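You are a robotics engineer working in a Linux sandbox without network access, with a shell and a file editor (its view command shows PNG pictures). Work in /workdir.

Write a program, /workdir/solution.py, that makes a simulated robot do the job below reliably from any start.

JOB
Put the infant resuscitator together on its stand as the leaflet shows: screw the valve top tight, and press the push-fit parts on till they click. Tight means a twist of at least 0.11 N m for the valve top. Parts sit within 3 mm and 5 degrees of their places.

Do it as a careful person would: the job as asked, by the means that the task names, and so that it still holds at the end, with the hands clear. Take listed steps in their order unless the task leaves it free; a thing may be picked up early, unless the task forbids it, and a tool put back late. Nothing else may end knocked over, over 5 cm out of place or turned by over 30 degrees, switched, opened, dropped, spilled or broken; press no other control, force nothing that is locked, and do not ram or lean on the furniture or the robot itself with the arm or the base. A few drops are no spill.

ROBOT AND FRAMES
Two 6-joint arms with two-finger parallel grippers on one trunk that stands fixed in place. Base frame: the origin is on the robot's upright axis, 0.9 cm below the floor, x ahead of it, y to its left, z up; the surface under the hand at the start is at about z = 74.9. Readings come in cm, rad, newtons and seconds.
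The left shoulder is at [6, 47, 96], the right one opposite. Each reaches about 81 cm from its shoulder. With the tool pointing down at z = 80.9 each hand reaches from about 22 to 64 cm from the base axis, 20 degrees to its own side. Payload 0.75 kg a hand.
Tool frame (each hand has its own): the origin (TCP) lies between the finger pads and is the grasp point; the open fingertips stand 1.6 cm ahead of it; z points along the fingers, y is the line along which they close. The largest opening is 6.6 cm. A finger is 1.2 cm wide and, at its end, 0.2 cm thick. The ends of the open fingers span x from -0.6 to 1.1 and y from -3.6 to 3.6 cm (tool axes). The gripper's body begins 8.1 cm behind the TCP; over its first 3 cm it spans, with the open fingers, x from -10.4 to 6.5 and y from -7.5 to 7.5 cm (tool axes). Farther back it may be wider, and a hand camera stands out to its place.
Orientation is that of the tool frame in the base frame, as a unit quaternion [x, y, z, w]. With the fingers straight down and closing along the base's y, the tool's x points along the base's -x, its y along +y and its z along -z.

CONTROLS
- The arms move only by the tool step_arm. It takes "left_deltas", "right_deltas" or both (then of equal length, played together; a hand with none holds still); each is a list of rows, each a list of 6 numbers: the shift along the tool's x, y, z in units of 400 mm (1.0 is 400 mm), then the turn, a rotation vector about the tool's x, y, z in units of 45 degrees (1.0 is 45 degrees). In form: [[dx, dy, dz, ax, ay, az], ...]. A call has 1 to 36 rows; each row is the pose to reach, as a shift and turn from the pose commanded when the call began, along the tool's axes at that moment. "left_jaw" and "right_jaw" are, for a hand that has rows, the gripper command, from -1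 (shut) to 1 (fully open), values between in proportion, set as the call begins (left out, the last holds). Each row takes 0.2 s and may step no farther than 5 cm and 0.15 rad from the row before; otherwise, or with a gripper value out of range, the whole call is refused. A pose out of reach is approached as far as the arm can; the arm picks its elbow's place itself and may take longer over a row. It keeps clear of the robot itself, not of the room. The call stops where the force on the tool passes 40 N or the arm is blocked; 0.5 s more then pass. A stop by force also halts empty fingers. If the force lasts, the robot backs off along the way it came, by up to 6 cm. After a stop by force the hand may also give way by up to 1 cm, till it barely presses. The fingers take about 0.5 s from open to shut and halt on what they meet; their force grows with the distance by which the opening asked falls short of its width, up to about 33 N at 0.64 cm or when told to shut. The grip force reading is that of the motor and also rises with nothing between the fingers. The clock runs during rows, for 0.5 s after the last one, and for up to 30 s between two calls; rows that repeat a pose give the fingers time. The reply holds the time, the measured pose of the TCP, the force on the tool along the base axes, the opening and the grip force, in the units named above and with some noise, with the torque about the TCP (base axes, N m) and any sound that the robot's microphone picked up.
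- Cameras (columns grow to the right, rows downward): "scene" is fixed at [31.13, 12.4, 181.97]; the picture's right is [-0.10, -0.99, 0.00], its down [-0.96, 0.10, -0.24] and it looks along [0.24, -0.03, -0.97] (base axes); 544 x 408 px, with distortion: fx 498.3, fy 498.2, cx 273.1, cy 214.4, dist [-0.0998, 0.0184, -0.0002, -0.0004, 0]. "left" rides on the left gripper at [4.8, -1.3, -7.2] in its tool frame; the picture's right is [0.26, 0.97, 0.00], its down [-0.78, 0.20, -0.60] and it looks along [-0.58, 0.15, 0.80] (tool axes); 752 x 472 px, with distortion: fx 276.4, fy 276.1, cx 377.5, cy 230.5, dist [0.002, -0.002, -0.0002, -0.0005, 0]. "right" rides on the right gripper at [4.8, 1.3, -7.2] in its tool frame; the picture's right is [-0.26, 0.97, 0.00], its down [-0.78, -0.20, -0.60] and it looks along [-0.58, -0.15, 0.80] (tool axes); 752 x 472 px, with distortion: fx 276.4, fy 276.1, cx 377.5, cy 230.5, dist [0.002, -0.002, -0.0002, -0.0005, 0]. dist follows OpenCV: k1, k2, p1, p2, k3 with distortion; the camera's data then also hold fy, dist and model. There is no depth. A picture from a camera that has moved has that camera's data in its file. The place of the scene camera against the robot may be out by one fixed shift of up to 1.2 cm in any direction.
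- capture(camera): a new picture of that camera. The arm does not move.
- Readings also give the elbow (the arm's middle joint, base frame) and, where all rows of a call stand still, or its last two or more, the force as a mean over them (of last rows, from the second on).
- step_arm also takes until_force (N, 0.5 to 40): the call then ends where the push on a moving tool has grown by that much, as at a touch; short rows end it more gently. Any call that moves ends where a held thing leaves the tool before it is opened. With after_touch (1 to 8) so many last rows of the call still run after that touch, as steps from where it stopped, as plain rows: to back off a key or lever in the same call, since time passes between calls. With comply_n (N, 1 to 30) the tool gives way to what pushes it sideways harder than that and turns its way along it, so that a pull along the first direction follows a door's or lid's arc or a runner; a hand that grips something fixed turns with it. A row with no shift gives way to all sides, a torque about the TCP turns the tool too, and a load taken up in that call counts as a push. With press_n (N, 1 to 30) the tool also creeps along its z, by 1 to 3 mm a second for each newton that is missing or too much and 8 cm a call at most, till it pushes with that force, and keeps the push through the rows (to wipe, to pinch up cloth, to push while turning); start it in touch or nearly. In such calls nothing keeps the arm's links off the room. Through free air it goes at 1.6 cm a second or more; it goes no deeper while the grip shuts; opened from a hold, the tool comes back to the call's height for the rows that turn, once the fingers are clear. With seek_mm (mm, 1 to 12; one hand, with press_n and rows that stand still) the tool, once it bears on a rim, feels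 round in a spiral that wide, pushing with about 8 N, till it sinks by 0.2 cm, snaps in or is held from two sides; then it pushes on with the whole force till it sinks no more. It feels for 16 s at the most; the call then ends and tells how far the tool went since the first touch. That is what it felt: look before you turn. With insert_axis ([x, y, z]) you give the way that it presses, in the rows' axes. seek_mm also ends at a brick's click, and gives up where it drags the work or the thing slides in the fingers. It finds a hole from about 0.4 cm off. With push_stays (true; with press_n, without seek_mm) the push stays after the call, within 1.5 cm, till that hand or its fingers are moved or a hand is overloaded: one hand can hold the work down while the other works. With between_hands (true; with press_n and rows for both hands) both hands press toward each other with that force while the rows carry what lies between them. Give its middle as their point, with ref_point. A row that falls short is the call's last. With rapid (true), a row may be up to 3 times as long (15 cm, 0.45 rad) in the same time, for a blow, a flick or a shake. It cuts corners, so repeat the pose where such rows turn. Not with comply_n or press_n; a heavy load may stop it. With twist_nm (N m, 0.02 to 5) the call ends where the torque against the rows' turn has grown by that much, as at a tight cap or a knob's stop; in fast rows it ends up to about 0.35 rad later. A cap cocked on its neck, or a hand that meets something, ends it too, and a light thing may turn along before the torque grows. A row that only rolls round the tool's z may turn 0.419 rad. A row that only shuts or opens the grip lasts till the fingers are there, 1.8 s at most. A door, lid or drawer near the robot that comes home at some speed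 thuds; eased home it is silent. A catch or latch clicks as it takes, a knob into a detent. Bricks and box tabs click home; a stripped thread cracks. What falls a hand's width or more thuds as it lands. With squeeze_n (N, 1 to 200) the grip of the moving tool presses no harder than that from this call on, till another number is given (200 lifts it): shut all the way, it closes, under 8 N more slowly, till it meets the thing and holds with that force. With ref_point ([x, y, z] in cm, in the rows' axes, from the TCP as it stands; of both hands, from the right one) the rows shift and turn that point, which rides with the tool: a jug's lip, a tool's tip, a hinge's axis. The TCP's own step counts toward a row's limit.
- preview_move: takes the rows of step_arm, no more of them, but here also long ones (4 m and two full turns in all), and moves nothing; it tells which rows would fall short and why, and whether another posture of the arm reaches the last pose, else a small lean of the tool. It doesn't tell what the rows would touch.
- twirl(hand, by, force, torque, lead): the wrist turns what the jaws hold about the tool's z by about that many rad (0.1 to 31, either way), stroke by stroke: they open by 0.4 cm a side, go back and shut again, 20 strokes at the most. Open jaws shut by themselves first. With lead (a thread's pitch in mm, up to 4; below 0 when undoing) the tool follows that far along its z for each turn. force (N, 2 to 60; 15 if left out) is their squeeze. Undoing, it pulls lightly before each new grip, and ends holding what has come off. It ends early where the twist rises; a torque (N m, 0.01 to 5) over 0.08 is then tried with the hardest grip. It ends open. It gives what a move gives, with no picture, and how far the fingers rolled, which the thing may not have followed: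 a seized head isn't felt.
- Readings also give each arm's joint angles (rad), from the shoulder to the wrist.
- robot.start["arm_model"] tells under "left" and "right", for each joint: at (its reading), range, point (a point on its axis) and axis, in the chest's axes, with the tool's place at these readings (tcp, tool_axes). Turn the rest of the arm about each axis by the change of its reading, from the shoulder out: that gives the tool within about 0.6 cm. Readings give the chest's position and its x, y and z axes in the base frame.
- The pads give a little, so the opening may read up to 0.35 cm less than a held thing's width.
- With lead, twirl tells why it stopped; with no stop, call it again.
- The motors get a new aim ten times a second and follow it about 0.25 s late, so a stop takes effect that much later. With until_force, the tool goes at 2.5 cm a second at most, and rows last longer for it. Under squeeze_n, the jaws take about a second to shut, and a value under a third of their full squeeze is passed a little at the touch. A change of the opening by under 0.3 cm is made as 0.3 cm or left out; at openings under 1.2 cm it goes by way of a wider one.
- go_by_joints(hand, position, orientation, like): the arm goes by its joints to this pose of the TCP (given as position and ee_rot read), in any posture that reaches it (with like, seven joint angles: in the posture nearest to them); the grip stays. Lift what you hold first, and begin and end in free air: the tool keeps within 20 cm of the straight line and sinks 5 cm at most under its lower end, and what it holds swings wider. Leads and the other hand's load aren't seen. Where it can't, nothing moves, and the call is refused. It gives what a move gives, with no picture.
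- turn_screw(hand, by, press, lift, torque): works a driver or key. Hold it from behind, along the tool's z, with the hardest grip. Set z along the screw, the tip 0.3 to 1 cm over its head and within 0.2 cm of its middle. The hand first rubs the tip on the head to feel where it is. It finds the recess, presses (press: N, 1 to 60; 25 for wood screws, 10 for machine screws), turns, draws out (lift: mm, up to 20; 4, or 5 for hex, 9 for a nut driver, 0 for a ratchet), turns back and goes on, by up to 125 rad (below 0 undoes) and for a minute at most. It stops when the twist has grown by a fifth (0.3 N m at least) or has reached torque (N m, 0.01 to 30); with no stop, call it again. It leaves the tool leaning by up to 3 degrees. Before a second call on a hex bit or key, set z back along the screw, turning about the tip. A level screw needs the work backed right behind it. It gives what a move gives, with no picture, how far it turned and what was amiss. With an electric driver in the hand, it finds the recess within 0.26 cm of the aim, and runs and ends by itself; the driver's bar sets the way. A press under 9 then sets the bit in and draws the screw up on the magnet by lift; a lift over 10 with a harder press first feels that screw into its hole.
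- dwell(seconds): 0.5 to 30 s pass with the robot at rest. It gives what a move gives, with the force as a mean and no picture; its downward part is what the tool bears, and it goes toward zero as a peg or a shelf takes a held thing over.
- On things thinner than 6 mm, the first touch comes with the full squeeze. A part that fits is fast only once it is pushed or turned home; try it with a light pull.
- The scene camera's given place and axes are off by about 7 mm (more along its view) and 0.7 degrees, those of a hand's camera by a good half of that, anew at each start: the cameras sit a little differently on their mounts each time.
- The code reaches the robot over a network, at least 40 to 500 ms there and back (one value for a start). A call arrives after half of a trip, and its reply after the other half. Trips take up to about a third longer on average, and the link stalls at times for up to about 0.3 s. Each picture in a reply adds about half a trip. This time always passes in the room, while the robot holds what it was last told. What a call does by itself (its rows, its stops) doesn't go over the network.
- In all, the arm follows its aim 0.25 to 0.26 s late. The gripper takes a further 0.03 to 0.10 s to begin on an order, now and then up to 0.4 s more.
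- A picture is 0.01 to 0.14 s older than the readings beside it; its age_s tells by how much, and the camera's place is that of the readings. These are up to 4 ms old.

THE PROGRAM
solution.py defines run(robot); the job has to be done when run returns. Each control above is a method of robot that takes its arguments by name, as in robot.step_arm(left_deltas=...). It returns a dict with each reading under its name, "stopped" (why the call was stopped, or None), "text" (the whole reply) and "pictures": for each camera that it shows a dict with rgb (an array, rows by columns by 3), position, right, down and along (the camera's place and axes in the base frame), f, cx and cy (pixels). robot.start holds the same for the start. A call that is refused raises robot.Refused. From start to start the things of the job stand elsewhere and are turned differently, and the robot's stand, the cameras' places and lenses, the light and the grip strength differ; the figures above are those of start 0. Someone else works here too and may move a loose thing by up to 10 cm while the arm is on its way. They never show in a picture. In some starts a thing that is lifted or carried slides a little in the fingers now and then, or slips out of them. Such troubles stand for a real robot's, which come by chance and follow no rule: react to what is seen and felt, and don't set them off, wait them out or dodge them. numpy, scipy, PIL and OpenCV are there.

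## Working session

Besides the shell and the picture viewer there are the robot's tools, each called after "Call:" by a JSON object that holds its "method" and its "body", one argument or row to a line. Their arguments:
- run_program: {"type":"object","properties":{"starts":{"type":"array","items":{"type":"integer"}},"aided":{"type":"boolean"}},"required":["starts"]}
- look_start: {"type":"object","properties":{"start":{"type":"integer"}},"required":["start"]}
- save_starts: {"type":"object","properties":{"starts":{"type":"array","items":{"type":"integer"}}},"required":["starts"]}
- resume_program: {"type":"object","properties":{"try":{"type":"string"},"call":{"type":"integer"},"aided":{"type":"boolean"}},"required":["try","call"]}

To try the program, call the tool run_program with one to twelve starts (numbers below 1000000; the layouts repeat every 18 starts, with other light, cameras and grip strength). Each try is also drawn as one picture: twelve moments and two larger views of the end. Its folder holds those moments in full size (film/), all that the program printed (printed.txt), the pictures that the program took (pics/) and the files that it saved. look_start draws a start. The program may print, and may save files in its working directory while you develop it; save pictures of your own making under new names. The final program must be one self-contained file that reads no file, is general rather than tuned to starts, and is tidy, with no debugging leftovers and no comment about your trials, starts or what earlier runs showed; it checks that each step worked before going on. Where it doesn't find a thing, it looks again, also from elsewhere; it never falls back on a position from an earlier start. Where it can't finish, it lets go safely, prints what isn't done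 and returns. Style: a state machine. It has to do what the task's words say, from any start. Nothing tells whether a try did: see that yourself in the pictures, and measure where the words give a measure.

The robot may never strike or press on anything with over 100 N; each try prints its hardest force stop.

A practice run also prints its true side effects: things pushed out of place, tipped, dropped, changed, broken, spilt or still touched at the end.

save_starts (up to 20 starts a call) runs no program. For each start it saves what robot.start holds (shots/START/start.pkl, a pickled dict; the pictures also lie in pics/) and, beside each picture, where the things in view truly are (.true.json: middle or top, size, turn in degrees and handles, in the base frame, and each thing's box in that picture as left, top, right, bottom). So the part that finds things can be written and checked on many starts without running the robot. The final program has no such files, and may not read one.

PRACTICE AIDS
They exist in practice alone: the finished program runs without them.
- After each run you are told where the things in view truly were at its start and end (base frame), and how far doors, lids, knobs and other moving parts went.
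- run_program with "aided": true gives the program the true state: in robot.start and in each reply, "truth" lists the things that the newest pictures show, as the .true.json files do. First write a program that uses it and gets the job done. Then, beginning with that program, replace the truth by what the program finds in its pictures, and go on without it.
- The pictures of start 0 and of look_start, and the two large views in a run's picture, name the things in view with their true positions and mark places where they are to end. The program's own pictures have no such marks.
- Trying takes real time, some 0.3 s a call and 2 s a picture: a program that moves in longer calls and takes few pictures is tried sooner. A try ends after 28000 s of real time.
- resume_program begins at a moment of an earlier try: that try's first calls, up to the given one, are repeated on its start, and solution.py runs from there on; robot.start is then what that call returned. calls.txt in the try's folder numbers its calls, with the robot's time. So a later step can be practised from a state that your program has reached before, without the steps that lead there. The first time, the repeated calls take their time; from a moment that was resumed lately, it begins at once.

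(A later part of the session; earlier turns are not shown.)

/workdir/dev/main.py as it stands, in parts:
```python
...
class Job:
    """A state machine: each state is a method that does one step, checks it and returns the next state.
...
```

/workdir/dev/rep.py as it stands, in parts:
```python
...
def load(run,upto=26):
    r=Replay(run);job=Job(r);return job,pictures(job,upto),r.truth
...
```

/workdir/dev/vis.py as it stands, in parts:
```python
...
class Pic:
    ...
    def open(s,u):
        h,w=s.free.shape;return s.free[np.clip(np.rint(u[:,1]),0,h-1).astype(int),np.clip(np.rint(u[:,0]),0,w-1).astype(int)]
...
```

```bash
cd /workdir && cat src/c_arm.py src/d_estimate.py
```

```text
# ---------------------------------------------------------------------------------------------
# The arms
# ---------------------------------------------------------------------------------------------

OPEN = 6.6
STIFFNESS = np.array([80, 280, 250, 90, 140, 12]) * 100.0        # of the joints, N cm a rad
FRICTION = np.array([2, 12.5, 7, 3.5, 3, 1.5]) / 1000           # by how much a moving joint trails its aim
LEVERS = np.array([55, 50, 35, 15, 22, 8])                       # about how far each joint swings the gripper, cm a rad
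# Cuts through a finger: z, least x, most x, inner y, outer y at the least x and at the most x.
FINGER = [(1.6, -0.224, 0.746, 0.0, 0.165, 0.165), (-2.5, -1.683, 1.562, 0.398, 1.6, 1.979),
          (-3.6, -2.1, 2.0, 0.5, 2.0, 2.9), (-4.8, -2.5, 2.2, 0.6, 2.4, 3.1), (-6.5, -2.6, 2.0, 0.8, 2.6, 2.6),
          (-9.0, -2.6, 2.2, 0.8, 3.0, 3.0)]


def finger_piece(cuts, gap, side, margin=0.0):
    corners = [(x, side * (y + gap / 2), z) for z, x0, x1, inner, outer0, outer1 in cuts
               for x, y in ((x0, inner), (x1, inner), (x0, outer0), (x1, outer1))]
    return Hull(corners, margin)


class Trouble(Exception):
    """A step did not work."""


class Arm:
    """One arm: its geometry, its last readings and its motion.

    Joint angles are those of the right arm; the left one's are mirrored to match.  The motors are
    aimed past the wanted angles by the lag that friction and weight were last seen to cause.
    """

    def __init__(self, link, side):
        self.link, self.side = link, side
        self.mirror = np.array([-1, 1, 1, -1, 1, -1]) if side == "left" else np.ones(6)
        model = link.reply["arm_model"][side]
        shoulder, elbow, wrist = np.array(model["point"])[[1, 3, 5]]
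        self.shoulder = shoulder + link.reply["chest position"]
        self.upper, self.fore, self.hand = norm(elbow - shoulder), norm(wrist - elbow), norm(model["tcp"] - wrist)
        self.q = self.canonical(model["at"])
        self.crook = wrap(np.arctan2((elbow - shoulder) @ spin(Z, self.q[0])[:3, 0], (elbow - shoulder)[2]) - self.q[1])
        self.low, self.high = np.delete(model["range"], 2, 0).T + [[0.15], [-0.15]]
        self.low[2] = self.crook + 0.22
        self.aim, self.way = self.q.copy(), np.zeros(6)
        self.trim, self.friction, self.urge = np.zeros(6), FRICTION.copy(), np.zeros(6)
        self.gap, self.grip_force = link.reply[side + "_finger_gap"], 0.0

    def canonical(self, angles):
        return np.delete(angles, 2) * self.mirror

    def read(self, reply):
        """Takes in a reply; the position is given more finely than the angles and refines them."""
        q = self.canonical(reply[self.side + "_joint angles"])
        rates = self.rates(q)[:3]
        miss = reply[self.side + "_position"] - self.fk(q)[:3, 3]
        q += (rates.T @ np.linalg.solve(rates @ rates.T + 400 * np.eye(3), miss)).clip(-6e-4, 6e-4)
        self.q, self.way = q, (self.way + (q - self.q) / 0.002).clip(-1, 1)
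        self.gap, self.grip_force = reply[self.side + "_finger_gap"], reply[self.side + "_grasp_force"]

    def links(self, q):
        """The frame after each joint, and the tool's."""
        q = np.moveaxis(q, -1, 0)
        return list(itertools.accumulate([
            shift(*self.shoulder) @ spin(Z, q[0]),
            spin(Y, q[1] + self.crook),
            shift(z=self.upper) @ spin(Y, q[2] - self.crook - np.pi / 2),
            shift(x=self.fore) @ spin(X, q[3]),
            spin(Y, q[4]),
            spin(X, q[5]),
            shift(x=self.hand) @ LYING], np.matmul))

    def fk(self, q):
        return self.links(q)[-1]

    def rates(self, q, point=None):
        """How each joint shifts a point that rides with the tool (else the TCP), and turns the tool."""
        links = np.array(self.links(q))
        axes = links[np.arange(6), :3, [Z, Y, Y, X, Y, X]]
        point = links[-1, :3, 3] if point is None else point
        return np.hstack([np.cross(axes, point - links[:6, :3, 3]), axes]).T

    def ik(self, pose, like):
        """Joint angles for tool poses, with the wrist flipped the way that is nearer to like."""
        x, y, z = np.moveaxis(pose[..., :3, 3] - self.hand * pose[..., :3, 2] - self.shoulder, -1, 0)
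        span = x * x + y * y + z * z
        bend = np.arccos(((span - self.upper ** 2 - self.fore ** 2) / (2 * self.upper * self.fore)).clip(-1, 1))
        rise = np.arctan2(self.fore * np.sin(bend), self.upper + self.fore * np.cos(bend))
        waist, upper = np.arctan2(y, x), np.arctan2(np.hypot(x, y), z) - rise
        w = spin(Y, np.pi / 2 - upper - bend) @ spin(Z, -waist) @ pose @ LYING.T
        q = np.stack([waist, upper - self.crook, bend + self.crook, np.arctan2(w[..., 1, 0], -w[..., 2, 0]),
                      np.arccos(w[..., 0, 0].clip(-1, 1)), np.arctan2(w[..., 0, 1], w[..., 0, 2])], -1)
        flipped = wrap(q * [1, 1, 1, 1, -1, 1] + np.pi * np.array([0, 0, 0, 1, 0, 1]))
        return np.where(norm(flipped - like, axis=-1, keepdims=True) < norm(q - like, axis=-1, keepdims=True),
                        flipped, q)

    def anchor(self):
        """Makes the pose that rows count from a known one, by going to where the tool is."""
        pose = self.fk(self.q)
        aim = self.q.copy()
        self.link.call("go_by_joints", hand=self.side, position=pose[:3, 3].tolist(),
                       orientation=Rotation.from_matrix(pose[:3, :3]).as_quat().tolist(),
                       like=np.insert(aim * self.mirror, 2, 0).tolist())
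        self.aim = aim

    def drive(self, aims, jaw=None, **options):
        """Aims the motors at each of these joint angles in turn; returns why it was stopped, if it was."""
        if jaw is not None:
            options[self.side + "_jaw"] = float(np.clip(2 * jaw / OPEN - 1, -1, 1))
        steps = []
        for a, b in zip([self.aim, *aims], aims):
            step = between(self.fk(a), self.fk(b))
            steps += list(np.linspace(a, b, int(max(norm(step[:3]) / 4.8, norm(step[3:]) / 0.144)) + 2)[1:])
        for part in np.array_split(np.array(steps), (len(steps) + 35) // 36):
            start = self.fk(self.aim)
            rows = [(between(start, pose) / np.repeat([40, np.pi / 4], 3)).tolist() for pose in self.fk(part)]
            reply = self.link.call("step_arm", **{self.side + "_deltas": rows}, **options)
            stopped = reply["stopped"] or ("out of reach" if "out of reach" in reply["text"] else None)
            if stopped:
                self.aim = self.q.copy()
                return stopped
            self.aim = part[-1].copy()
        return None

    def glide(self, aim, rows=3):
        return self.drive(np.linspace(self.aim, aim, rows + 1)[1:])

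    def sag(self, q):
        """By how much the motors must be aimed off to stand at q, friction aside."""
        forearm = np.sin(q[1] + q[2])
        return self.trim - np.array([0, 0.0115 * np.sin(q[1] + self.crook) + 0.011 * forearm, 0.011 * forearm, 0, 0.001, 0])

    def follow(self, path, pace=1.0, free=True, **options):
        """Moves along a path of joint angles, easing in and out; in free air the miss trims the aim."""
        path = np.vstack([self.q, path])
        steps = np.abs(np.diff(path, axis=0))
        rows = np.maximum(steps @ LEVERS / 4.2, steps.sum(1) / 0.135) / pace
        count = int(1.25 * rows.sum()) + 2
        speed = np.minimum(np.minimum(np.arange(count) + 1, count - np.arange(count)), max(0.2 * count, 1))
        along = np.cumsum(speed) / speed.sum() * rows.sum()
        aims, last = [], self.q
        for q in np.stack([np.interp(along, np.r_[0, rows.cumsum()], joint) for joint in path.T], 1):
            moving = np.abs(q - last) > 0.25 * FRICTION
            self.urge = np.where(moving, np.sign(q - last), self.urge)
            last = np.where(moving, q, last)
            aims.append(q + self.sag(q) + self.urge * self.friction)
        stopped = self.drive(aims + aims[-1:], **options)
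        if stopped:
            raise Trouble(f"the {self.side} arm was stopped: {stopped}")
        if free:
            miss = (path[-1] - self.q).clip(-0.01, 0.01)
            self.trim = (self.trim + 0.3 * miss).clip(-0.025, 0.025)
            self.friction += 0.15 * miss * self.urge * (np.abs(path[-1] - path[-2]) > 0.008)
            self.friction = self.friction.clip(0.4 * FRICTION, 1.8 * FRICTION)

    def set_jaw(self, opening, squeeze=200.0):
        stopped = self.drive([self.aim] * (5 if squeeze >= 30 else 12), jaw=opening, squeeze_n=squeeze)
        if stopped:
            self.drive([self.aim] * 8, jaw=opening, squeeze_n=squeeze)


class Link:
    """The calls to the robot; keeps both arms' readings up to date and notes what is heard."""

    def __init__(self, robot):
        self.robot, self.reply, self.heard = robot, robot.start, ""
        self.arms = [Arm(self, "left"), Arm(self, "right")]

    def call(self, name, **arguments):
        try:
            self.reply = getattr(self.robot, name)(**arguments)
        except self.robot.Refused as refusal:
            raise Trouble(f"{name} was refused: {refusal}") from refusal
        self.heard += str(self.reply.get("heard", ""))
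        for arm in self.arms:
            arm.read(self.reply)
        return self.reply

    def picture(self, camera):
        return self.robot.capture(camera=camera)["pictures"][camera]


# ---------------------------------------------------------------------------------------------
# Where things truly are: one least-squares estimate over the arms' errors and the things' poses
# ---------------------------------------------------------------------------------------------

PLAY = np.array([1.2, 1.5, 1.5, 2.0, 2.0, 3.0]) / 1000         # what is left unexplained of a joint's angle


class Unknown:
    """Six numbers that are being estimated."""

    def __init__(self):
        self.value = np.zeros(6)


def locate(chain):
    """The pose at the end of a chain of links, and how each unknown on the way moves it."""
    pose, effects = np.eye(4), []
    for link in chain:
        pose = link.carry(pose, effects)
    return pose, effects


@dataclass
class Offset:
    """A link that is known but for a small change between its two halves."""
    before: np.ndarray
    unknown: Unknown
    after: np.ndarray

    def carry(self, pose, effects):
        pose = pose @ self.before
        moved = pose @ change(self.unknown.value)
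        pose[:3, 3] = moved[:3, 3]
        effects.append((self.unknown, adjoint(pose)))
        return moved @ self.after


@dataclass
class Posture:
    """The link from the base to a tool: the angles read, plus unknown errors, each times a factor."""
    arm: Arm
    q: np.ndarray
    errors: list

    def error(self):
        return sum(unknown.value * factor for unknown, factor in self.errors)

    def carry(self, pose, effects):
        q = self.q + self.error()
        rates = self.arm.rates(q, np.zeros(3))
        effects += [(unknown, rates * factor) for unknown, factor in self.errors]
        return pose @ self.arm.fk(q)


@dataclass
class Sighting:
    """A thing seen from a camera: root @ (change from pose) should equal target."""
    camera: tuple
    thing: tuple
    pose: np.ndarray
    root: np.ndarray
    target: np.ndarray


class Estimate:
    """Solves for all unknowns from the latest sightings; older ones are folded into a Gaussian prior."""
    KEPT = 24

    def __init__(self):
        self.slots, self.current, self.sightings = {}, {}, []
        self.info, self.pull, self.covariance = np.zeros((0, 0)), np.zeros(0), np.zeros((0, 0))

    def new(self, owner, spread, carry_over=0.0):
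        """A fresh unknown, which takes the place of the owner's last one and may take after it."""
        unknown, size = Unknown(), len(self.pull)
        self.slots[unknown] = slice(size, size + 6)
        self.info, self.pull = np.pad(self.info, (0, 6)), np.pad(self.pull, (0, 6))
        follows = np.zeros((6, size))
        if carry_over:
            follows[:, self.slots[self.current[owner]]] = carry_over * np.eye(6)
            unknown.value = carry_over * self.current[owner].value
        variance = np.square(spread) * (1 - carry_over ** 2)
        rows = np.hstack([-follows, np.eye(6)])
        self.info += rows.T / variance @ rows
        shared = follows @ self.covariance
        self.covariance = np.block([[self.covariance, shared.T], [shared, shared @ follows.T + np.diag(variance)]])
        self.current[owner] = unknown
        return unknown

    def relative(self, camera, thing):
        """A thing's pose in a camera's frame, and how all unknowns change it, in the thing's axes."""
        (eye, moves_eye), (pose, moves_thing) = locate(camera), locate(thing)
        rates = np.zeros((6, len(self.pull)))
        for sign, effects in ((-1, moves_eye), (1, moves_thing)):
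            for unknown, effect in effects:
                rates[:, self.slots[unknown]] += sign * effect
        return inv(eye) @ pose, adjoint(inv(pose)) @ rates

    def equations(self, sightings):
        values = np.concatenate([unknown.value for unknown in self.slots])
        rows, right = [], []
        for sighting in sightings:
            pose, rates = self.relative(sighting.camera, sighting.thing)
            miss = sighting.target - sighting.root @ between(sighting.pose, pose)
            trust = 1.0 if sighting is self.fresh else (1 + miss @ miss / 16) ** -0.5
            rows.append(trust * sighting.root @ rates)
            right.append(trust * miss + rows[-1] @ values)
        rows = np.vstack(rows)
        return self.info + rows.T @ rows, self.pull + rows.T @ np.concatenate(right)

    def add(self, sighting):
        self.sightings.append(sighting)
        for self.fresh in (sighting, None):
            info, pull = self.equations(self.sightings)
            values = np.linalg.solve(info, pull)
            for unknown, slot in self.slots.items():
                unknown.value = values[slot]
        self.covariance = np.linalg.inv(info)

    def tidy(self):
        """Folds old sightings into the prior and drops the unknowns that nothing refers to any more."""
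        if len(self.sightings) <= self.KEPT:
            return
        self.info, self.pull = self.equations(self.sightings[:-self.KEPT])
        self.sightings = self.sightings[-self.KEPT:]
        used = set(self.current.values())
        for sighting in self.sightings:
            used.update(unknown for unknown, _ in locate(sighting.camera)[1] + locate(sighting.thing)[1])
        keep = np.repeat([unknown in used for unknown in self.slots], 6)
        passed_on = np.linalg.solve(self.info[~keep][:, ~keep], self.info[~keep][:, keep]).T
        self.pull = self.pull[keep] - passed_on @ self.pull[~keep]
        self.info = self.info[keep][:, keep] - passed_on @ self.info[~keep][:, keep]
        self.covariance = self.covariance[keep][:, keep]
        alive = [unknown for unknown in self.slots if unknown in used]
        self.slots = {unknown: slice(6 * i, 6 * i + 6) for i, unknown in enumerate(alive)}


class Thing:
    """Something with an estimated pose on a parent: the table, a tool or another thing."""

    def __init__(self, estimate, kind, parent, pose, spread):
        self.estimate, self.kind = estimate, kind
        self.settle(parent, pose, spread)

    def settle(self, parent, pose, spread):
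        """Takes it to be at this pose on the parent, give or take the spread along the parent's axes."""
        pivot = shift(*put(pose, self.kind.centre if self.kind else np.zeros(3)))
        self.parent, self.link = parent, Offset(pivot, self.estimate.new(self, spread), inv(pivot) @ pose)

    def loosen(self, spread, parent=None):
        """It may have moved by about so much, and may now ride on something else."""
        parent = parent or self.parent
        self.settle(parent, self.pose_on(parent), spread)

    def chain(self):
        return (self.parent.chain() if self.parent else ()) + (self.link,)

    @property
    def pose(self):
        return locate(self.chain())[0]

    @property
    def centre(self):
        return put(self.pose, self.kind.centre)

    def pose_on(self, other):
        return inv(other.pose) @ self.pose


class Tool:
    """An arm's true tool frame: the joints have fixed offsets, flex under weight, backlash and play."""

    def __init__(self, estimate, arm):
        self.estimate, self.arm = estimate, arm
        self.offsets = estimate.new((arm.side, "offsets"), [0.015, 0.015, 0.015, 0.035, 0.035, 0.035])
        self.flex = estimate.new((arm.side, "flex"), np.full(6, 0.005))
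        self.backlash = estimate.new((arm.side, "backlash"), np.full(6, 0.0015))
        self.play, self.play_at = estimate.new(self, PLAY), arm.q

    def posture(self, q):
        weight = -self.arm.rates(q, put(self.arm.fk(q), [-2, 0, -11]))[2] / [1, 40, 30, 9, 9, 2]
        return Posture(self.arm, q, [(self.offsets, 1), (self.flex, weight), (self.backlash, self.arm.way),
                                     (self.play, self.nearness(q))])

    def nearness(self, q):
        return np.exp(-np.abs(q - self.play_at).max() / 0.3)

    def renew_play(self):
        if np.abs(self.arm.q - self.play_at).max() > 0.0015:
            self.play = self.estimate.new(self, PLAY, 0.93 * self.nearness(self.arm.q))
            self.play_at = self.arm.q

    def chain(self):
        return (self.posture(self.arm.q),)

    @property
    def pose(self):
        return locate(self.chain())[0]

    @property
    def q(self):
        return self.arm.q + self.posture(self.arm.q).error()

    def as_read(self, q):
        """What the joints will read when they truly stand at q."""
        return q - self.posture(q - self.offsets.value).error()
```

```bash
cd /workdir && cat dev/harness.py dev/cfg.py dev/rep.py dev/st.py dev/ed.py dev/show.py build.py solution.py lg
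```

```text
"""dev wrapper: records calls, checkpoints states, logs errors against truth. Config in /workdir/dev/cfg.py"""
import main, lib, pickle, os, time, glob, traceback, importlib
from main import *
np.set_printoptions(precision=2,suppress=True,linewidth=220)
NAMES={'stand':'resuscitator stand','bag':'resuscitator bag'}
KINDS={k.name:k for k in vars(main).values() if isinstance(k,Kind)}
Kind.__reduce__=lambda s:(kind_named,(s.name,))
def kind_named(n): return KINDS[n]
Link.__getstate__=lambda s:{k:(v if k!='reply' else {a:b for a,b in v.items() if a!='pictures'}) for k,v in s.__dict__.items() if k!='robot'}
class G: truth={};f=None;rec=None;pic=0;t0=0;job=None;k=0
def log(*a): print(G.rec.n-1,*a,file=G.f,flush=True)
main.print=lambda *a:(log('PRINT',*a),print(*a))
main.dbg=lambda *a:log('   dbg',*[np.round(x,2) if isinstance(x,float) else x for x in a])
main.truth=lambda k:(lambda t:t and '%s %s yaw %d tilt %d'%(k.name,t['centre'],t['yaw'],t['tilt']))(tr(k))
def tcentre(kind,t): return np.array([{'valve body':2,'exhaust diverter':.55}.get(kind.name,0),0,t['size'][2]/2])
def tr(kind): return G.truth.get(NAMES.get(kind.name,kind.name))
def truepose(kind,t):
    R=spin(Z,np.radians(t['yaw'])+{'exhaust diverter':np.pi,'leaflet':np.pi/2}.get(kind.name,0))@spin(Y,np.radians(t['tilt']))
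    return shift(*t['centre'])@R@shift(*-tcentre(kind,t))
def overlay(pic,kind,pose,screens,text,size=240):
    o=Outline(pic,kind,pose,screens,3.);cc=put(pose,kind.centre);c=pic.pixels(cc);h=max(kind.size*pic.f/max(cc[2],3)*1.15,16)
    im,M=lib.crop((255*(pic.rgb/255)**.75).astype(np.uint8),c,h,size)
    for p,w in zip(o.pixels@M[:,:2].T+M[:,2],o.weights): cv2.circle(im,tuple(int(v) for v in np.rint(p*8)),6,(255,0,255) if w>.3 else (255,255,0),-1,cv2.LINE_AA,3)
    if pic.camera.parent: im=im[::-1,::-1].copy()
    im[:14]//=3;cv2.putText(im,text,(2,11),0,.4,(255,255,255),1,cv2.LINE_AA);return im
_pic=Link.picture
def picture(self,camera):
    o=self.robot.capture(camera=camera);G.truth.update(lib.truth(o));G.cam=camera;return o['pictures'][camera]
Link.picture=picture
_measure=World.measure
def measure(self,pic,thing,*a,**k):
    c0=thing.centre;fit=_measure(self,pic,thing,*a,**k);t=tr(thing.kind);P=thing.pose
    if fit.share>0.02:
        log('   see',G.cam,thing.kind.name,'q %.2f sh %.2f d %.0f'%(fit.quality,fit.share,norm(fit.pose[:3,3])),'moved',thing.centre-c0,*(('err',put(P,tcentre(thing.kind,t))-t['centre'],'tilt %.1f/%d'%(np.degrees(lean(P)),t['tilt'])) if t else ('tilt %.1f'%np.degrees(lean(P)),)))
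        pickle.dump((G.rec.n-1,G.cam,thing.kind.name,fit.pose,fit.quality,fit.share,self.screens(pic,thing)),G.seen);G.seen.flush()
        G.k+=1;cv2.imwrite('fits/%04d_%04d.jpg'%(G.rec.n-1,G.k),overlay(pic,thing.kind,fit.pose,self.screens(pic,thing),'%d %s %s %.2f'%(G.rec.n-1,G.cam[0],thing.kind.name,fit.quality))[...,::-1])
    return fit
World.measure=measure
_call=Link.call
def call(self,name,**kw):
    o=_call(self,name,**kw)
    x=[l for l in o['text'].split('\n') if not l.startswith(('left_','right_','chest','time','right joints','left joints','stops so'))]
    if x:log('  !!',x)
    return o
Link.call=call
_jaw=Arm.set_jaw
def set_jaw(self,*a,**k):
    _jaw(self,*a,**k);log('   jaw',self.side,a,'gap',self.gap,'force',self.grip_force)
Arm.set_jaw=set_jaw
_follow=Arm.follow
def follow(self,path,pace=1.,free=True,**k):
    q=self.q.copy();_follow(self,path,pace,free,**k)
    if free: print(self.side=='left' and 1 or 0,*q,*path[-1],*self.aim,*self.q,*self.urge,file=open('moves.txt','a'))
Arm.follow=follow
_line=Hand.line
def line(self,pose,*a,**k):
    r=_line(self,pose,*a,**k);log('   line',self.side,'miss',put(self.pose,TIP)-put(pose,TIP),'q',self.q,'dq',np.round(1000*(self.q-self.arm.ik(pose,self.q)),1),'lean %.0f'%np.degrees(np.pi-lean(pose)));return r
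Hand.line=line
_step=Job.step
def step(self,state):
    n=G.rec.n-1;name=state.__name__
    log('STATE',name,self.kind.name if self.to_do else '','t %.0f cpu %.0f'%(self.link.reply['time_s'],time.process_time()-G.t0))
    pickle.dump((self,name,G.truth),open('ck/%04d_%s.pkl'%(n,name),'wb'))
    if G.cfg.stop(self,name): return None
    return _step(self,state)
Job.step=step
def find(w,pic,k):
    t=tr(k);z=w.table.pose[2,3]-tr(STAND)['foot_top_z'][0];P=shift(0,0,z)@truepose(k,t)
    if t['tilt']>10:
        c=shift(*put(P,k.centre));doubt=np.diag([1,1,1,.05,.05,.05])**2
        F=[(track(pic,k,inv(pic.pose)@c@spin(Z,a)@inv(c)@P,doubt,[]).quality,a) for a in YAWS];P=c@spin(Z,max(F)[1])@inv(c)@P if k is not LIMITER or max(F)[0]>.6 and pic.camera.parent else P
    T=w.lay_on_table(k,P,[1,1,.02 if t['tilt']<2 else .2])
    if k is STAND and k in w.things: w.things[k].settle(w.table,T.pose_on(w.table),[1,1,.02,.002,.002,.1])
    else: w.things[k]=T
    log('   found',k.name,t['centre'],t['tilt']);return True
def find_again(w,pic,T):
    T.loosen([.3,.3,.03,.002,.002,FIXED if T.kind.round and lean(T.pose)<.1 else .1]);f=w.measure(pic,T)
    if not f.seen and f.share>.6: w.find(pic,T.kind);w.measure(pic,w.things[T.kind])
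def find_all(self,pics):
    w=self.world;z0=tr(STAND)['foot_top_z'][0]
    w.table.settle(None,shift(z=z0+.3),[FIXED,FIXED,1,5e-4,5e-4,1e-4])
    for k in [STAND]+LEAFLET_ORDER: w.find(pics[0],k)
    for k in (STAND,HOUSING,MASK,BODY,DIVERTER): w.measure(pics[0],self.things[k])
    for n,t in G.truth.items():
        k=TRAY if 'tray' in n else LEAFLET if 'leaf' in n else None
        if k:w.furniture.append(w.lay_on_table(k,shift(0,0,.3)@truepose(k,t),[.3,.3,.02]))
    w.edge=shift(x=29.5)
if not hasattr(World,'find'): Job.find_all=find_all;World.find=find;World.find_again=find_again;World.find_above=lambda *a:False
def run(robot,resume=None,rec=None):
    import cfg;G.cfg=cfg;G.t0=time.process_time()
    for d in('fits','ck'):os.makedirs(d,exist_ok=True)
    G.f=open('log.txt','w');G.seen=open('seen.pkl','wb');G.rec=robot=rec or lib.Rec(robot)
    try:
        if resume or robot.start['time_s']>0:
            r,n,*nm=resume or cfg.RESUME
            job,name,G.truth=pickle.load(open(sorted(glob.glob(f'/workdir/runs/{r}*/ck/{n:04d}_{nm[0] if nm else ""}*.pkl'),key=os.path.getmtime)[0],'rb'));job.link.robot=robot;robot.n=n+1;G.job=job
            job.run(getattr(job,getattr(cfg,'STATE',None) or name))
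        else:
            G.truth=lib.truth(robot.start);G.job=job=Job(robot);job.run(job.survey)
    except Exception:
        log(traceback.format_exc());print(traceback.format_exc()[-150:])
    log('END cpu %.0f'%(time.process_time()-G.t0))
from harness import *
RESUME=None
def stop(job,name): return name=='approach' or name=='recover' and job.tries['recover',len(job.to_do)]>0
"replays the survey of recorded runs"
import main,lib,glob,pickle,time,sys
from main import *
np.set_printoptions(precision=2,suppress=True,linewidth=220)
main.dbg=lambda *a:None
NAMES={'stand':'resuscitator stand','bag':'resuscitator bag','leaflet':'resuscitator leaflet'}
def tcentre(kind,t): return np.array([{'valve body':2,'exhaust diverter':.55}.get(kind.name,0),0,t['size'][2]/2])
def truepose(kind,t):
    R=spin(Z,np.radians(t['yaw'])+{'exhaust diverter':np.pi,'leaflet':np.pi/2}.get(kind.name,0))@spin(Y,np.radians(t['tilt']))
    return shift(*t['centre'])@R@shift(*-tcentre(kind,t))
class Replay:
    Refused=KeyError
    def __init__(s,run):
        s.L=lib.load(run);s.i=0;s.truth={};s.later={}
        for n,_,_,o in s.L[::-1]: s.truth.update(lib.truth(o))
        s.start=s.next()
    def next(s):
        o=s.L[s.i][3];s.i+=1
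        for p in o['pictures'].values():p['rgb']=lib.rgb(p)
        return o
    def __getattr__(s,name): return lambda **k:s.next()
def pictures(job,upto):
    r=job.link.robot;P=[]
    while r.i<=upto:
        n,name,kw,o=r.L[r.i]
        if name=='capture':
            p=job.world.look(kw['camera']);p.name='%d%s'%(n,kw['camera'][0])
            if n<7: job.world.measure_fingers(p,p.camera.parent)
            else: P.append(p)
        else: job.link.call(name)
    return P
def load(run,upto=26):
    r=Replay(run);job=Job(r);return job,pictures(job,upto),r.truth
RUNS=['023_start%d/'%i for i in range(12)]+['022']
lib.load=(lambda f:lambda run:f(run.rstrip('/')) if not run.endswith('/') else [x for x in _all('/workdir/runs/'+run+'log.pkl')])(lib.load)
def _all(p):
    f=open(p,'rb')
    while True:
        try: yield pickle.load(f)
        except EOFError: return
from rep import *
V=[]
main.dbg=lambda *a:V.append(a)
def survey(w,P):
    t=[time.process_time()];tick=lambda:t.append(time.process_time())
    s=Search(w,P);s.find_stand();tick()
    s.find_trays();tick();s.find_edge();tick();s.find_leaflet();tick()
    if 'parts' in sys.argv: s.find(LEAFLET_ORDER);tick()
    return np.diff(t)
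def report(run,w,T):
    out=[];off=w.things[STAND].pose[:3,3]-truepose(STAND,T[NAMES['stand']])[:3,3]
    for th in w.everything:
        k=th.kind;C=[t for n,t in T.items() if n==NAMES.get(k.name,k.name) or k is TRAY and 'tray' in n]
        if not C: continue
        t=min(C,key=lambda t:norm(th.centre-t['centre']));e=put(th.pose,tcentre(k,t))-t['centre']-off*(k is not STAND);m={STAND:4,TRAY:2,LEAFLET:2}.get(k,1)
        dy=np.degrees(wrap(m*(heading(th.pose)-heading(truepose(k,t))))/m) if not k.round or k is LEAFLET else 0
        dt=np.degrees(lean(th.pose))-t['tilt']
        if not k.fit or norm(e)>.8 or abs(dy)>10 or abs(dt)>10: out.append('%s %s %.0f %s'%(k.name[-5:],np.round(e,1),dy,'TILT%.0f'%dt if abs(dt)>10 else ''))
    ly=T[NAMES['leaflet']]['yaw']+90 if NAMES['leaflet'] in T else 0
    print(run[4:],*out,'edge %.0f %.0f/%d'%(w.edge[0,3],np.degrees(heading(w.edge)),ly),*(['MISSING '+k.name for k in LEAFLET_ORDER if k not in w.things] if 'parts' in sys.argv else []))
if __name__=='__main__':
  if 'rests' in sys.argv:
    for k in [STAND]+LEAFLET_ORDER: print(k.name,[(len(r),round(np.degrees(lean(r[0])))) for r in k.rests])
  for i in eval(sys.argv[1]):
    job,P,T=load(RUNS[i]);w=job.world;V.clear()
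    t=survey(w,P);report(RUNS[i],w,T)
    if 'v' in sys.argv:
        for a in V: 
            if a[0]!='guess' or a[2]>.35: print('   ',*[np.round(x,2) if isinstance(x,float) else x for x in a])
  print(t)
import re,glob
def sub(old,new,count=1):
    F=[f for f in glob.glob('/workdir/src/?_*.py')+['/workdir/dev/harness.py'] if old in open(f).read()]
    assert len(F)==1,(F,old);s=open(F[0]).read();assert count==0 or s.count(old)==count,(s.count(old),old);open(F[0],'w').write(s.replace(old,new))
def fn(file,name,new):
    "replace a def (with its decorators) in src/<file>_*.py"
    f=glob.glob(f'/workdir/src/{file}_*.py')[0];L=open(f).read().split('\n')
    I=[i for i,l in enumerate(L) if re.match(rf'\s*(def|class) {name}\b',l)];assert len(I)==1,(name,I)
    i=I[0];ind=len(L[i])-len(L[i].lstrip());j=i+1
    while j<len(L) and (not L[j].strip() or len(L[j])-len(L[j].lstrip())>ind):j+=1
    if new.strip():
        while not L[j-1].strip():j-=1
    while L[i-1].strip().startswith('@'):i-=1
    open(f,'w').write('\n'.join(L[:i]+(new.strip('\n').split('\n') if new.strip() else [])+L[j:]))
"show.py run first last [pattern] [max]: sheet of fit overlays"
import sys,glob,cv2,re,numpy as np
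d=glob.glob(f'/workdir/runs/{sys.argv[1]}*')[0] if sys.argv[1]!='r' else '/tmp/replay'
a,b=int(sys.argv[2]),int(sys.argv[3]);pat=sys.argv[4] if len(sys.argv)>4 else '';m=int(sys.argv[5]) if len(sys.argv)>5 else 18
L=[l for l in open(d+'/log.txt') if '   see ' in l]
F=[f for f,l in zip(sorted(glob.glob(d+'/fits/*')),L) if a<=int(l.split()[0])<=b and re.search(pat,l)]
if len(F)>m: F=[F[int(i)] for i in np.linspace(0,len(F)-1,m)]
I=[cv2.imread(f) for f in F];n=min(6,len(I))
while len(I)%n:I.append(I[0]*0)
cv2.imwrite('/workdir/view/a.png',np.vstack([np.hstack(I[i:i+n]) for i in range(0,len(I),n)]))
import glob,sys
src=''.join(open(f).read() for f in sorted(glob.glob('/workdir/src/?_*.py')))
open('/workdir/dev/main.py','w').write(src)
if 'final' in sys.argv: open('/workdir/solution.py','w').write(src)
else: open('/workdir/solution.py','w').write("import sys; sys.path.insert(0,'/workdir/dev')\nfrom harness import run\n")
print(src.count('\n'),'lines')
import sys; sys.path.insert(0,'/workdir/dev')
from harness import run
#!/bin/bash
# lg run [pattern]
grep -E "${2:-dbg|!!|STATE|jaw|Error|Trouble|File}" /workdir/runs/$1*/log.txt | cut -c1-${3:-200}
```

View /workdir/start0/pics/000_scene.png

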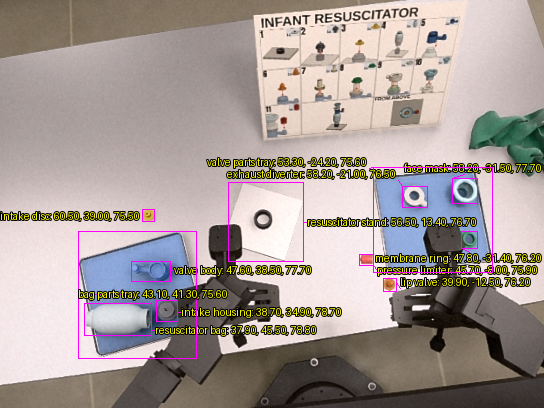

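```bash
cd /workdir && ls shots | wc -l && ls shots | tr '\n' ' ' && ls shots/0 shots/0/pics && sed -n 1,104p dev/lib.py | grep -n "def \|class " && df -h /workdir | tail -1 && du -sh runs
```

```text
18
0 1 10 11 12 13 14 15 16 17 2 3 4 5 6 7 8 9 shots/0:
pics
start.pkl

shots/0/pics:
000_left.json
000_left.png
000_left.true.json
000_right.json
000_right.png
000_right.true.json
000_scene.json
000_scene.png
000_scene.true.json
5:def Rx(a): return Rot.from_euler('x',a,degrees=True).as_matrix()
6:def Ry(a): return Rot.from_euler('y',a,degrees=True).as_matrix()
7:def Rz(a): return Rot.from_euler('z',a,degrees=True).as_matrix()
8:def rexp(w): return cv2.Rodrigues(np.asarray(w,float))[0]
9:def rlog(R): return Rot.from_matrix(R).as_rotvec()
10:def tool(yaw,tilt=0): return Rz(yaw)@Ry(-tilt)@DOWN
11:class Rec:
13:    def __init__(s,robot):
16:    def _log(s,name,kw,o):
22:    def __getattr__(s,name):
24:        def call(**kw):
27:    def note(s,**kw):
29:def load(run):
36:def rgb(p): return p['rgb'] if 'rgb' in p else cv2.imdecode(p['png'],1)
37:class Kin:
38:    def __init__(s,m,chest):
43:    def fk(s,q,jac=False):
52:    def ik(s,p,R,q):
59:def joints(o,h): return np.array(o[h+'_joint angles'])[[0,1,3,4,5,6]]
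60:def pose(o,h): return np.array(o[h+'_position']),Rot.from_quat(o[h+'_ee_rot']).as_matrix()
61:class Arm:
62:    def __init__(s,robot,h):
66:    def go(s,p,R=None,jaw=None,hold=0,v=3,quiet=False,**kw):
81:    def ok(s,p,R):
87:    def see(s): return s.r.capture(camera=s.h)
88:    def view(s,target,R,dist,off=(0,0)):
93:def truth(o): return {t['name']:t for t in o.get('truth',[])}
94:def camR(p): return Rot.from_matrix(np.array([p['right'],p['down'],p['along']]).T).as_matrix()
95:def proj(p,X,R=None,c=None):
99:def crop(im,c,h,size):
101:def sheet(ims,n,name):
/dev/vda        252G  2.9G   79G   4% /
1.5G	runs
```

```bash
cd /workdir && sed -n 1,50p dev/lib.py; cat dev/tab.py | head -20; cat dev/surv.py
```

```text
import numpy as np, pickle, cv2, os, time
from scipy.spatial.transform import Rotation as Rot
np.set_printoptions(precision=2,suppress=True,linewidth=200)
DOWN=np.diag([-1.,1.,-1.])
def Rx(a): return Rot.from_euler('x',a,degrees=True).as_matrix()
def Ry(a): return Rot.from_euler('y',a,degrees=True).as_matrix()
def Rz(a): return Rot.from_euler('z',a,degrees=True).as_matrix()
def rexp(w): return cv2.Rodrigues(np.asarray(w,float))[0]
def rlog(R): return Rot.from_matrix(R).as_rotvec()
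def tool(yaw,tilt=0): return Rz(yaw)@Ry(-tilt)@DOWN
class Rec:
    "records all calls"
    def __init__(s,robot):
        s._r=robot;s.start=robot.start;s.Refused=robot.Refused;s.n=0
        s.f=open('log.pkl','wb');s._log('start',{},robot.start)
    def _log(s,name,kw,o):
        o=dict(o);P={}
        for c,p in o.get('pictures',{}).items():
            p=dict(p);p['png']=cv2.imencode('.png',p.pop('rgb'))[1];P[c]=p
        o['pictures']=P
        pickle.dump((s.n,name,kw,o),s.f);s.f.flush();s.n+=1
    def __getattr__(s,name):
        fn=getattr(s._r,name)
        def call(**kw):
            o=fn(**kw);s._log(name,kw,o);return o
        return call
    def note(s,**kw):
        pickle.dump((s.n,'note',kw,{}),s.f);s.f.flush()
def load(run):
    import glob
    f=open(glob.glob(f'/workdir/runs/{run}*/log.pkl')[0],'rb');L=[]
    while True:
        try: L.append(pickle.load(f))
        except EOFError: break
    return L
def rgb(p): return p['rgb'] if 'rgb' in p else cv2.imdecode(p['png'],1)
class Kin:
    def __init__(s,m,chest):
        k=[0,1,3,4,5,6]
        s.at=np.array(m['at'])[k];s.rng=np.array(m['range'])[k];s.pt=np.array(m['point'])[k]+chest
        s.ax=np.array(m['axis'])[k];s.ax/=np.linalg.norm(s.ax,axis=1)[:,None]
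        s.tcp=np.array(m['tcp'])+chest;s.R0=Rot.from_matrix(np.array(m['tool_axes']).T).as_matrix()
    def fk(s,q,jac=False):
        R=np.eye(3);t=np.zeros(3);A=[];P=[]
        for i in range(6):
            A.append(R@s.ax[i]);P.append(R@s.pt[i]+t)
            Ri=rexp(s.ax[i]*(q[i]-s.at[i]));t=t+R@(s.pt[i]-Ri@s.pt[i]);R=R@Ri
        p=R@s.tcp+t
        if jac:
            A=np.array(A);return p,R@s.R0,np.vstack([np.cross(A,p-np.array(P)).T,A.T])
import json,pickle,glob,sys
import numpy as np
allt={}
for s in range(18):
    T={}
    for c in ['scene','left','right']:
        for t in json.load(open(f'shots/{s}/pics/000_{c}.true.json'))['things']:
            T[t['name']]=t
    allt[s]=T
names=sorted({n for T in allt.values() for n in T})
for n in names:
    print(n)
    for s in range(18):
        t=allt[s].get(n)
        if t: print('  ',s,t['centre'],t['size'],t['yaw'],t['tilt'],t['foot_top_z'],{k:v for k,v in t.items() if k not in ('name','centre','size','yaw','tilt','foot_top_z','box')} or '')
for s in range(18):
    d=pickle.load(open(f'shots/{s}/start.pkl','rb'))
    p=d['pictures']['scene']
    print(s,p['position'],p['along'],p['f'],p['rgb'].shape,d['pictures']['left']['f'],d['pictures']['left']['rgb'].shape,d['left_position'],d['right_position'],d['arm_model']['left']['point'][1])
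import lib,cv2,numpy as np,sys
L=lib.load(sys.argv[1])
ims=[]
for n,name,kw,o in L[7:27]:
    if name=='capture':
        for c,p in o['pictures'].items():
            im=cv2.resize(lib.rgb(p),(470,295),interpolation=cv2.INTER_AREA)
            if c!='scene': im=im[::-1,::-1].copy()
            cv2.putText(im,'%d %s'%(n,c),(5,20),0,.6,(255,0,0),2);ims.append(im)
lib.sheet(ims,3,'a')
```

```bash
cd /workdir && python - <<'E'
import json,collections
allt={}
for s in range(18):
    T={}
    for c in ['scene','left','right']:
        for t in json.load(open(f'shots/{s}/pics/000_{c}.true.json'))['things']: T[t['name']]=t
    allt[s]=T
names=sorted({n for T in allt.values() for n in T})
for n in names:
    L=[(s,allt[s][n]) for s in range(18) if n in allt[s]]
    print(n.ljust(28),len(L),'tilts',[t['tilt'] for s,t in L] if any(t['tilt']>3 for s,t in L) else '', 'x %.0f..%.0f y %.0f..%.0f'%(min(t['centre'][0] for s,t in L),max(t['centre'][0] for s,t in L),min(t['centre'][1] for s,t in L),max(t['centre'][1] for s,t in L)), L[0][1]['size'])
E
grep -n "STATE approach" -A 12 runs/022*/log.txt | grep "see" | cut -c1-110 | head -50
```

```text
bag parts tray               15 tilts  x 41..62 y 11..41 [24.0, 22.0, 1.4]
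exhaust diverter             18 tilts  x 39..62 y -43..-10 [5.6, 4.5, 1.7]
face mask                    18 tilts  x 28..64 y -55..-17 [5.6, 5.6, 4.0]
intake disc                  18 tilts  x 29..66 y 21..49 [2.8, 2.8, 1.2]
intake housing               18 tilts  x 32..64 y 16..43 [4.4, 4.4, 6.0]
lip valve                    18 tilts  x 23..61 y -44..-8 [2.8, 2.8, 2.5]
membrane ring                18 tilts  x 27..61 y -57..-10 [3.8, 3.8, 1.1]
pressure limiter             18 tilts [90, 90, 90, 90, 90, 90, 90, 90, 90, 90, 90, 90, 90, 90, 90, 90, 90, 90] x 39..66 y -51..-8 [2.1, 2.1, 2.8]
resuscitator bag             18 tilts [90, 90, 92, 90, 90, 0, 90, 90, 90, 90, 90, 90, 90, 90, 90, 89, 90, 90] x 38..72 y 14..46 [6.2, 6.2, 13.0]
resuscitator leaflet         4 tilts  x 67..79 y -44..-26 [42.0, 19.3, 26.5]
resuscitator stand           18 tilts  x 41..58 y -13..14 [14.4, 14.4, 3.6]
valve body                   18 tilts  x 30..66 y 10..43 [8.0, 4.0, 4.0]
valve parts tray             17 tilts  x 33..55 y -44..-18 [24.0, 22.0, 1.4]
valve top                    18 tilts  x 30..49 y -43..-18 [4.5, 4.5, 5.0]
40-74    see left intake housing q 0.81 sh 1.00 d 22 moved [ 0.01 -0.11 -0.02] err [-0.03  0.66  0.05] tilt 0.
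41-74    see left intake disc q 0.82 sh 1.00 d 23 moved [-0.05  0.46  0.01] err [-0.05  0.46  0.06] tilt 0.0/0
42-74    see left bag q 0.77 sh 0.12 d 33 moved [-0.13  0.18  0.  ] err [-0.2   0.28  0.06] tilt 90.0/90
43-74    see left valve body q 0.77 sh 1.00 d 29 moved [-0.13 -0.17 -0.03] err [0.16 0.63 0.03] tilt 0.0/0
46-76    see left intake housing q 0.74 sh 1.00 d 16 moved [ 0.02  0.03 -0.11] err [ 0.13  0.53 -0.07] tilt 0.
48-78    see left intake housing q 0.71 sh 1.00 d 14 moved [-0.01 -0.   -0.07] err [ 0.12  0.53 -0.13] tilt 0.
115-128    see left intake disc q 0.83 sh 1.00 d 18 moved [ 0.02  0.14 -0.01] err [0.12 0.72 0.19] tilt 0.0/0
116-128    see left bag q 0.71 sh 1.00 d 30 moved [0.09 0.33 0.03] err [-0.    0.8   0.22] tilt 89.9/90
119-130    see left intake disc q 0.79 sh 1.00 d 15 moved [-0.01 -0.   -0.01] err [0.18 0.65 0.21] tilt 0.0/0
121-132    see left intake disc q 0.83 sh 1.00 d 12 moved [-0.   -0.01 -0.01] err [0.18 0.65 0.2 ] tilt 0.0/0
126-141    see left intake disc q 0.41 sh 0.59 d 11 moved [0. 0. 0.] err [0.17 0.67 0.25] tilt 0.3/0
200-193    see left bag q 0.72 sh 1.00 d 27 moved [0.06 0.08 0.02] err [0.05 0.92 0.25] tilt 89.9/90
201-193    see left valve body q 0.64 sh 1.00 d 29 moved [ 0.13  0.15 -0.  ] err [0.38 0.93 0.24] tilt 0.1/0
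204-195    see left bag q 0.72 sh 0.37 d 17 moved [ 0.04 -0.04 -0.07] err [0.08 0.87 0.18] tilt 89.9/90
206-197    see left bag q 0.74 sh 0.85 d 16 moved [-0.01  0.01 -0.  ] err [0.07 0.88 0.18] tilt 89.9/90
211-203    see left bag q 0.45 sh 1.00 d 16 moved [0. 0. 0.] err [0.06 1.   0.19] tilt 89.7/90
284-254    see left valve body q 0.71 sh 1.00 d 24 moved [ 0.07 -0.04  0.  ] err [ 0.38  0.86 -0.15] tilt 0.1/
287-256    see left valve body q 0.58 sh 0.72 d 15 moved [-0.08  0.01 -0.01] err [ 0.3   0.88 -0.17] tilt 0.1/
289-258    see left valve body q 0.49 sh 0.88 d 13 moved [-0.01  0.02 -0.01] err [ 0.3   0.89 -0.17] tilt 0.1/
367-339    see right lip valve q 0.89 sh 1.00 d 19 moved [ 0.94  0.61 -0.  ] err [ 0.94  0.61 -0.17] tilt 0.1/
368-339    see right face mask q 0.25 sh 0.20 d 16 moved [0. 0. 0.] err [ 0.12  1.2  -0.17] tilt 0.1/0
371-341    see right lip valve q 0.86 sh 1.00 d 15 moved [ 0.14  0.01 -0.01] err [ 1.08  0.62 -0.18] tilt 0.1/
373-343    see right lip valve q 0.88 sh 1.00 d 12 moved [ 0.05  0.   -0.02] err [ 1.13  0.62 -0.2 ] tilt 0.0/
430-381    see right valve top q 0.71 sh 1.00 d 22 moved [0.66 0.32 0.03] err [ 0.66  0.32 -0.19] tilt 0.1/0
431-381    see right exhaust diverter q 0.77 sh 1.00 d 27 moved [-0.26  0.05 -0.  ] err [ 0.66  0.52 -0.21] ti
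432-381    see right face mask q 0.81 sh 0.58 d 26 moved [ 0.56 -0.64  0.02] err [ 0.68  0.56 -0.18] tilt 0.1/
433-381    see right pressure limiter q 0.81 sh 0.64 d 23 moved [0.52 0.38 0.  ] err [ 0.53  0.38 -0.19] tilt 
436-383    see right valve top q 0.65 sh 1.00 d 15 moved [0.08 0.01 0.01] err [ 0.72  0.35 -0.17] tilt 0.1/0
438-385    see right valve top q 0.61 sh 1.00 d 12 moved [0.03 0.01 0.02] err [ 0.75  0.35 -0.15] tilt 0.1/0
587-556    see right membrane ring q 0.85 sh 1.00 d 19 moved [ 0.81  0.68 -0.  ] err [ 0.81  0.68 -0.33] tilt 
588-556    see right face mask q 0.79 sh 0.08 d 15 moved [ 0.25  0.01 -0.  ] err [ 0.99  0.52 -0.31] tilt 0.1/
591-558    see right membrane ring q 0.85 sh 1.00 d 15 moved [ 0.13  0.01 -0.01] err [ 0.93  0.7  -0.34] tilt 
593-560    see right membrane ring q 0.83 sh 0.94 d 12 moved [ 0.02  0.01 -0.01] err [ 0.95  0.7  -0.34] tilt 
659-602    see right exhaust diverter q 0.83 sh 1.00 d 20 moved [0.16 0.07 0.  ] err [ 0.86  0.6  -0.31] tilt 
660-602    see right face mask q 0.78 sh 1.00 d 23 moved [-0.02  0.08 -0.  ] err [ 1.03  0.6  -0.3 ] tilt 0.1/
661-602    see right pressure limiter q 0.84 sh 0.85 d 19 moved [0.26 0.08 0.  ] err [ 0.92  0.46 -0.3 ] tilt 
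664-604    see right exhaust diverter q 0.81 sh 1.00 d 14 moved [-0.04 -0.02  0.  ] err [ 0.83  0.58 -0.31] ti
666-606    see right exhaust diverter q 0.71 sh 1.00 d 12 moved [-0.01 -0.01  0.  ] err [ 0.82  0.58 -0.31] ti
785-678    see right face mask q 0.85 sh 1.00 d 21 moved [ 0.05 -0.06 -0.  ] err [ 1.02  0.52 -0.29] tilt 0.1/
786-678    see right pressure limiter q 0.79 sh 1.00 d 20 moved [ 0.12 -0.18 -0.  ] err [ 0.9   0.56 -0.39] ti
789-680    see right face mask q 0.76 sh 1.00 d 16 moved [ 0. -0. -0.] err [ 1.03  0.53 -0.3 ] tilt 0.1/0
791-682    see right face mask q 0.75 sh 1.00 d 14 moved [ 0.02 -0.01 -0.  ] err [ 1.05  0.52 -0.3 ] tilt 0.1/
883-737    see right pressure limiter q 0.82 sh 1.00 d 17 moved [-0.01  0.04 -0.  ] err [ 0.9   0.58 -0.39] ti
886-739    see right pressure limiter q 0.78 sh 1.00 d 14 moved [ 0.01 -0.02 -0.  ] err [ 0.91  0.57 -0.39] ti
888-741    see right pressure limiter q 0.73 sh 1.00 d 11 moved [ 0.02 -0.01 -0.  ] err [ 0.93  0.56 -0.4 ] ti
893-748    see right pressure limiter q 0.78 sh 0.82 d 9 moved [-0.06 -0.02 -0.06] err [ 0.94  0.55 -0.34] til
```

```bash
cd /workdir && cat > dev/cfg.py <<'E'
from harness import *
RESUME=None
def stop(job,name): return name!='survey'
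Job.find_all=lambda *a:None
E
python build.py
```

```text
2086 lines
```

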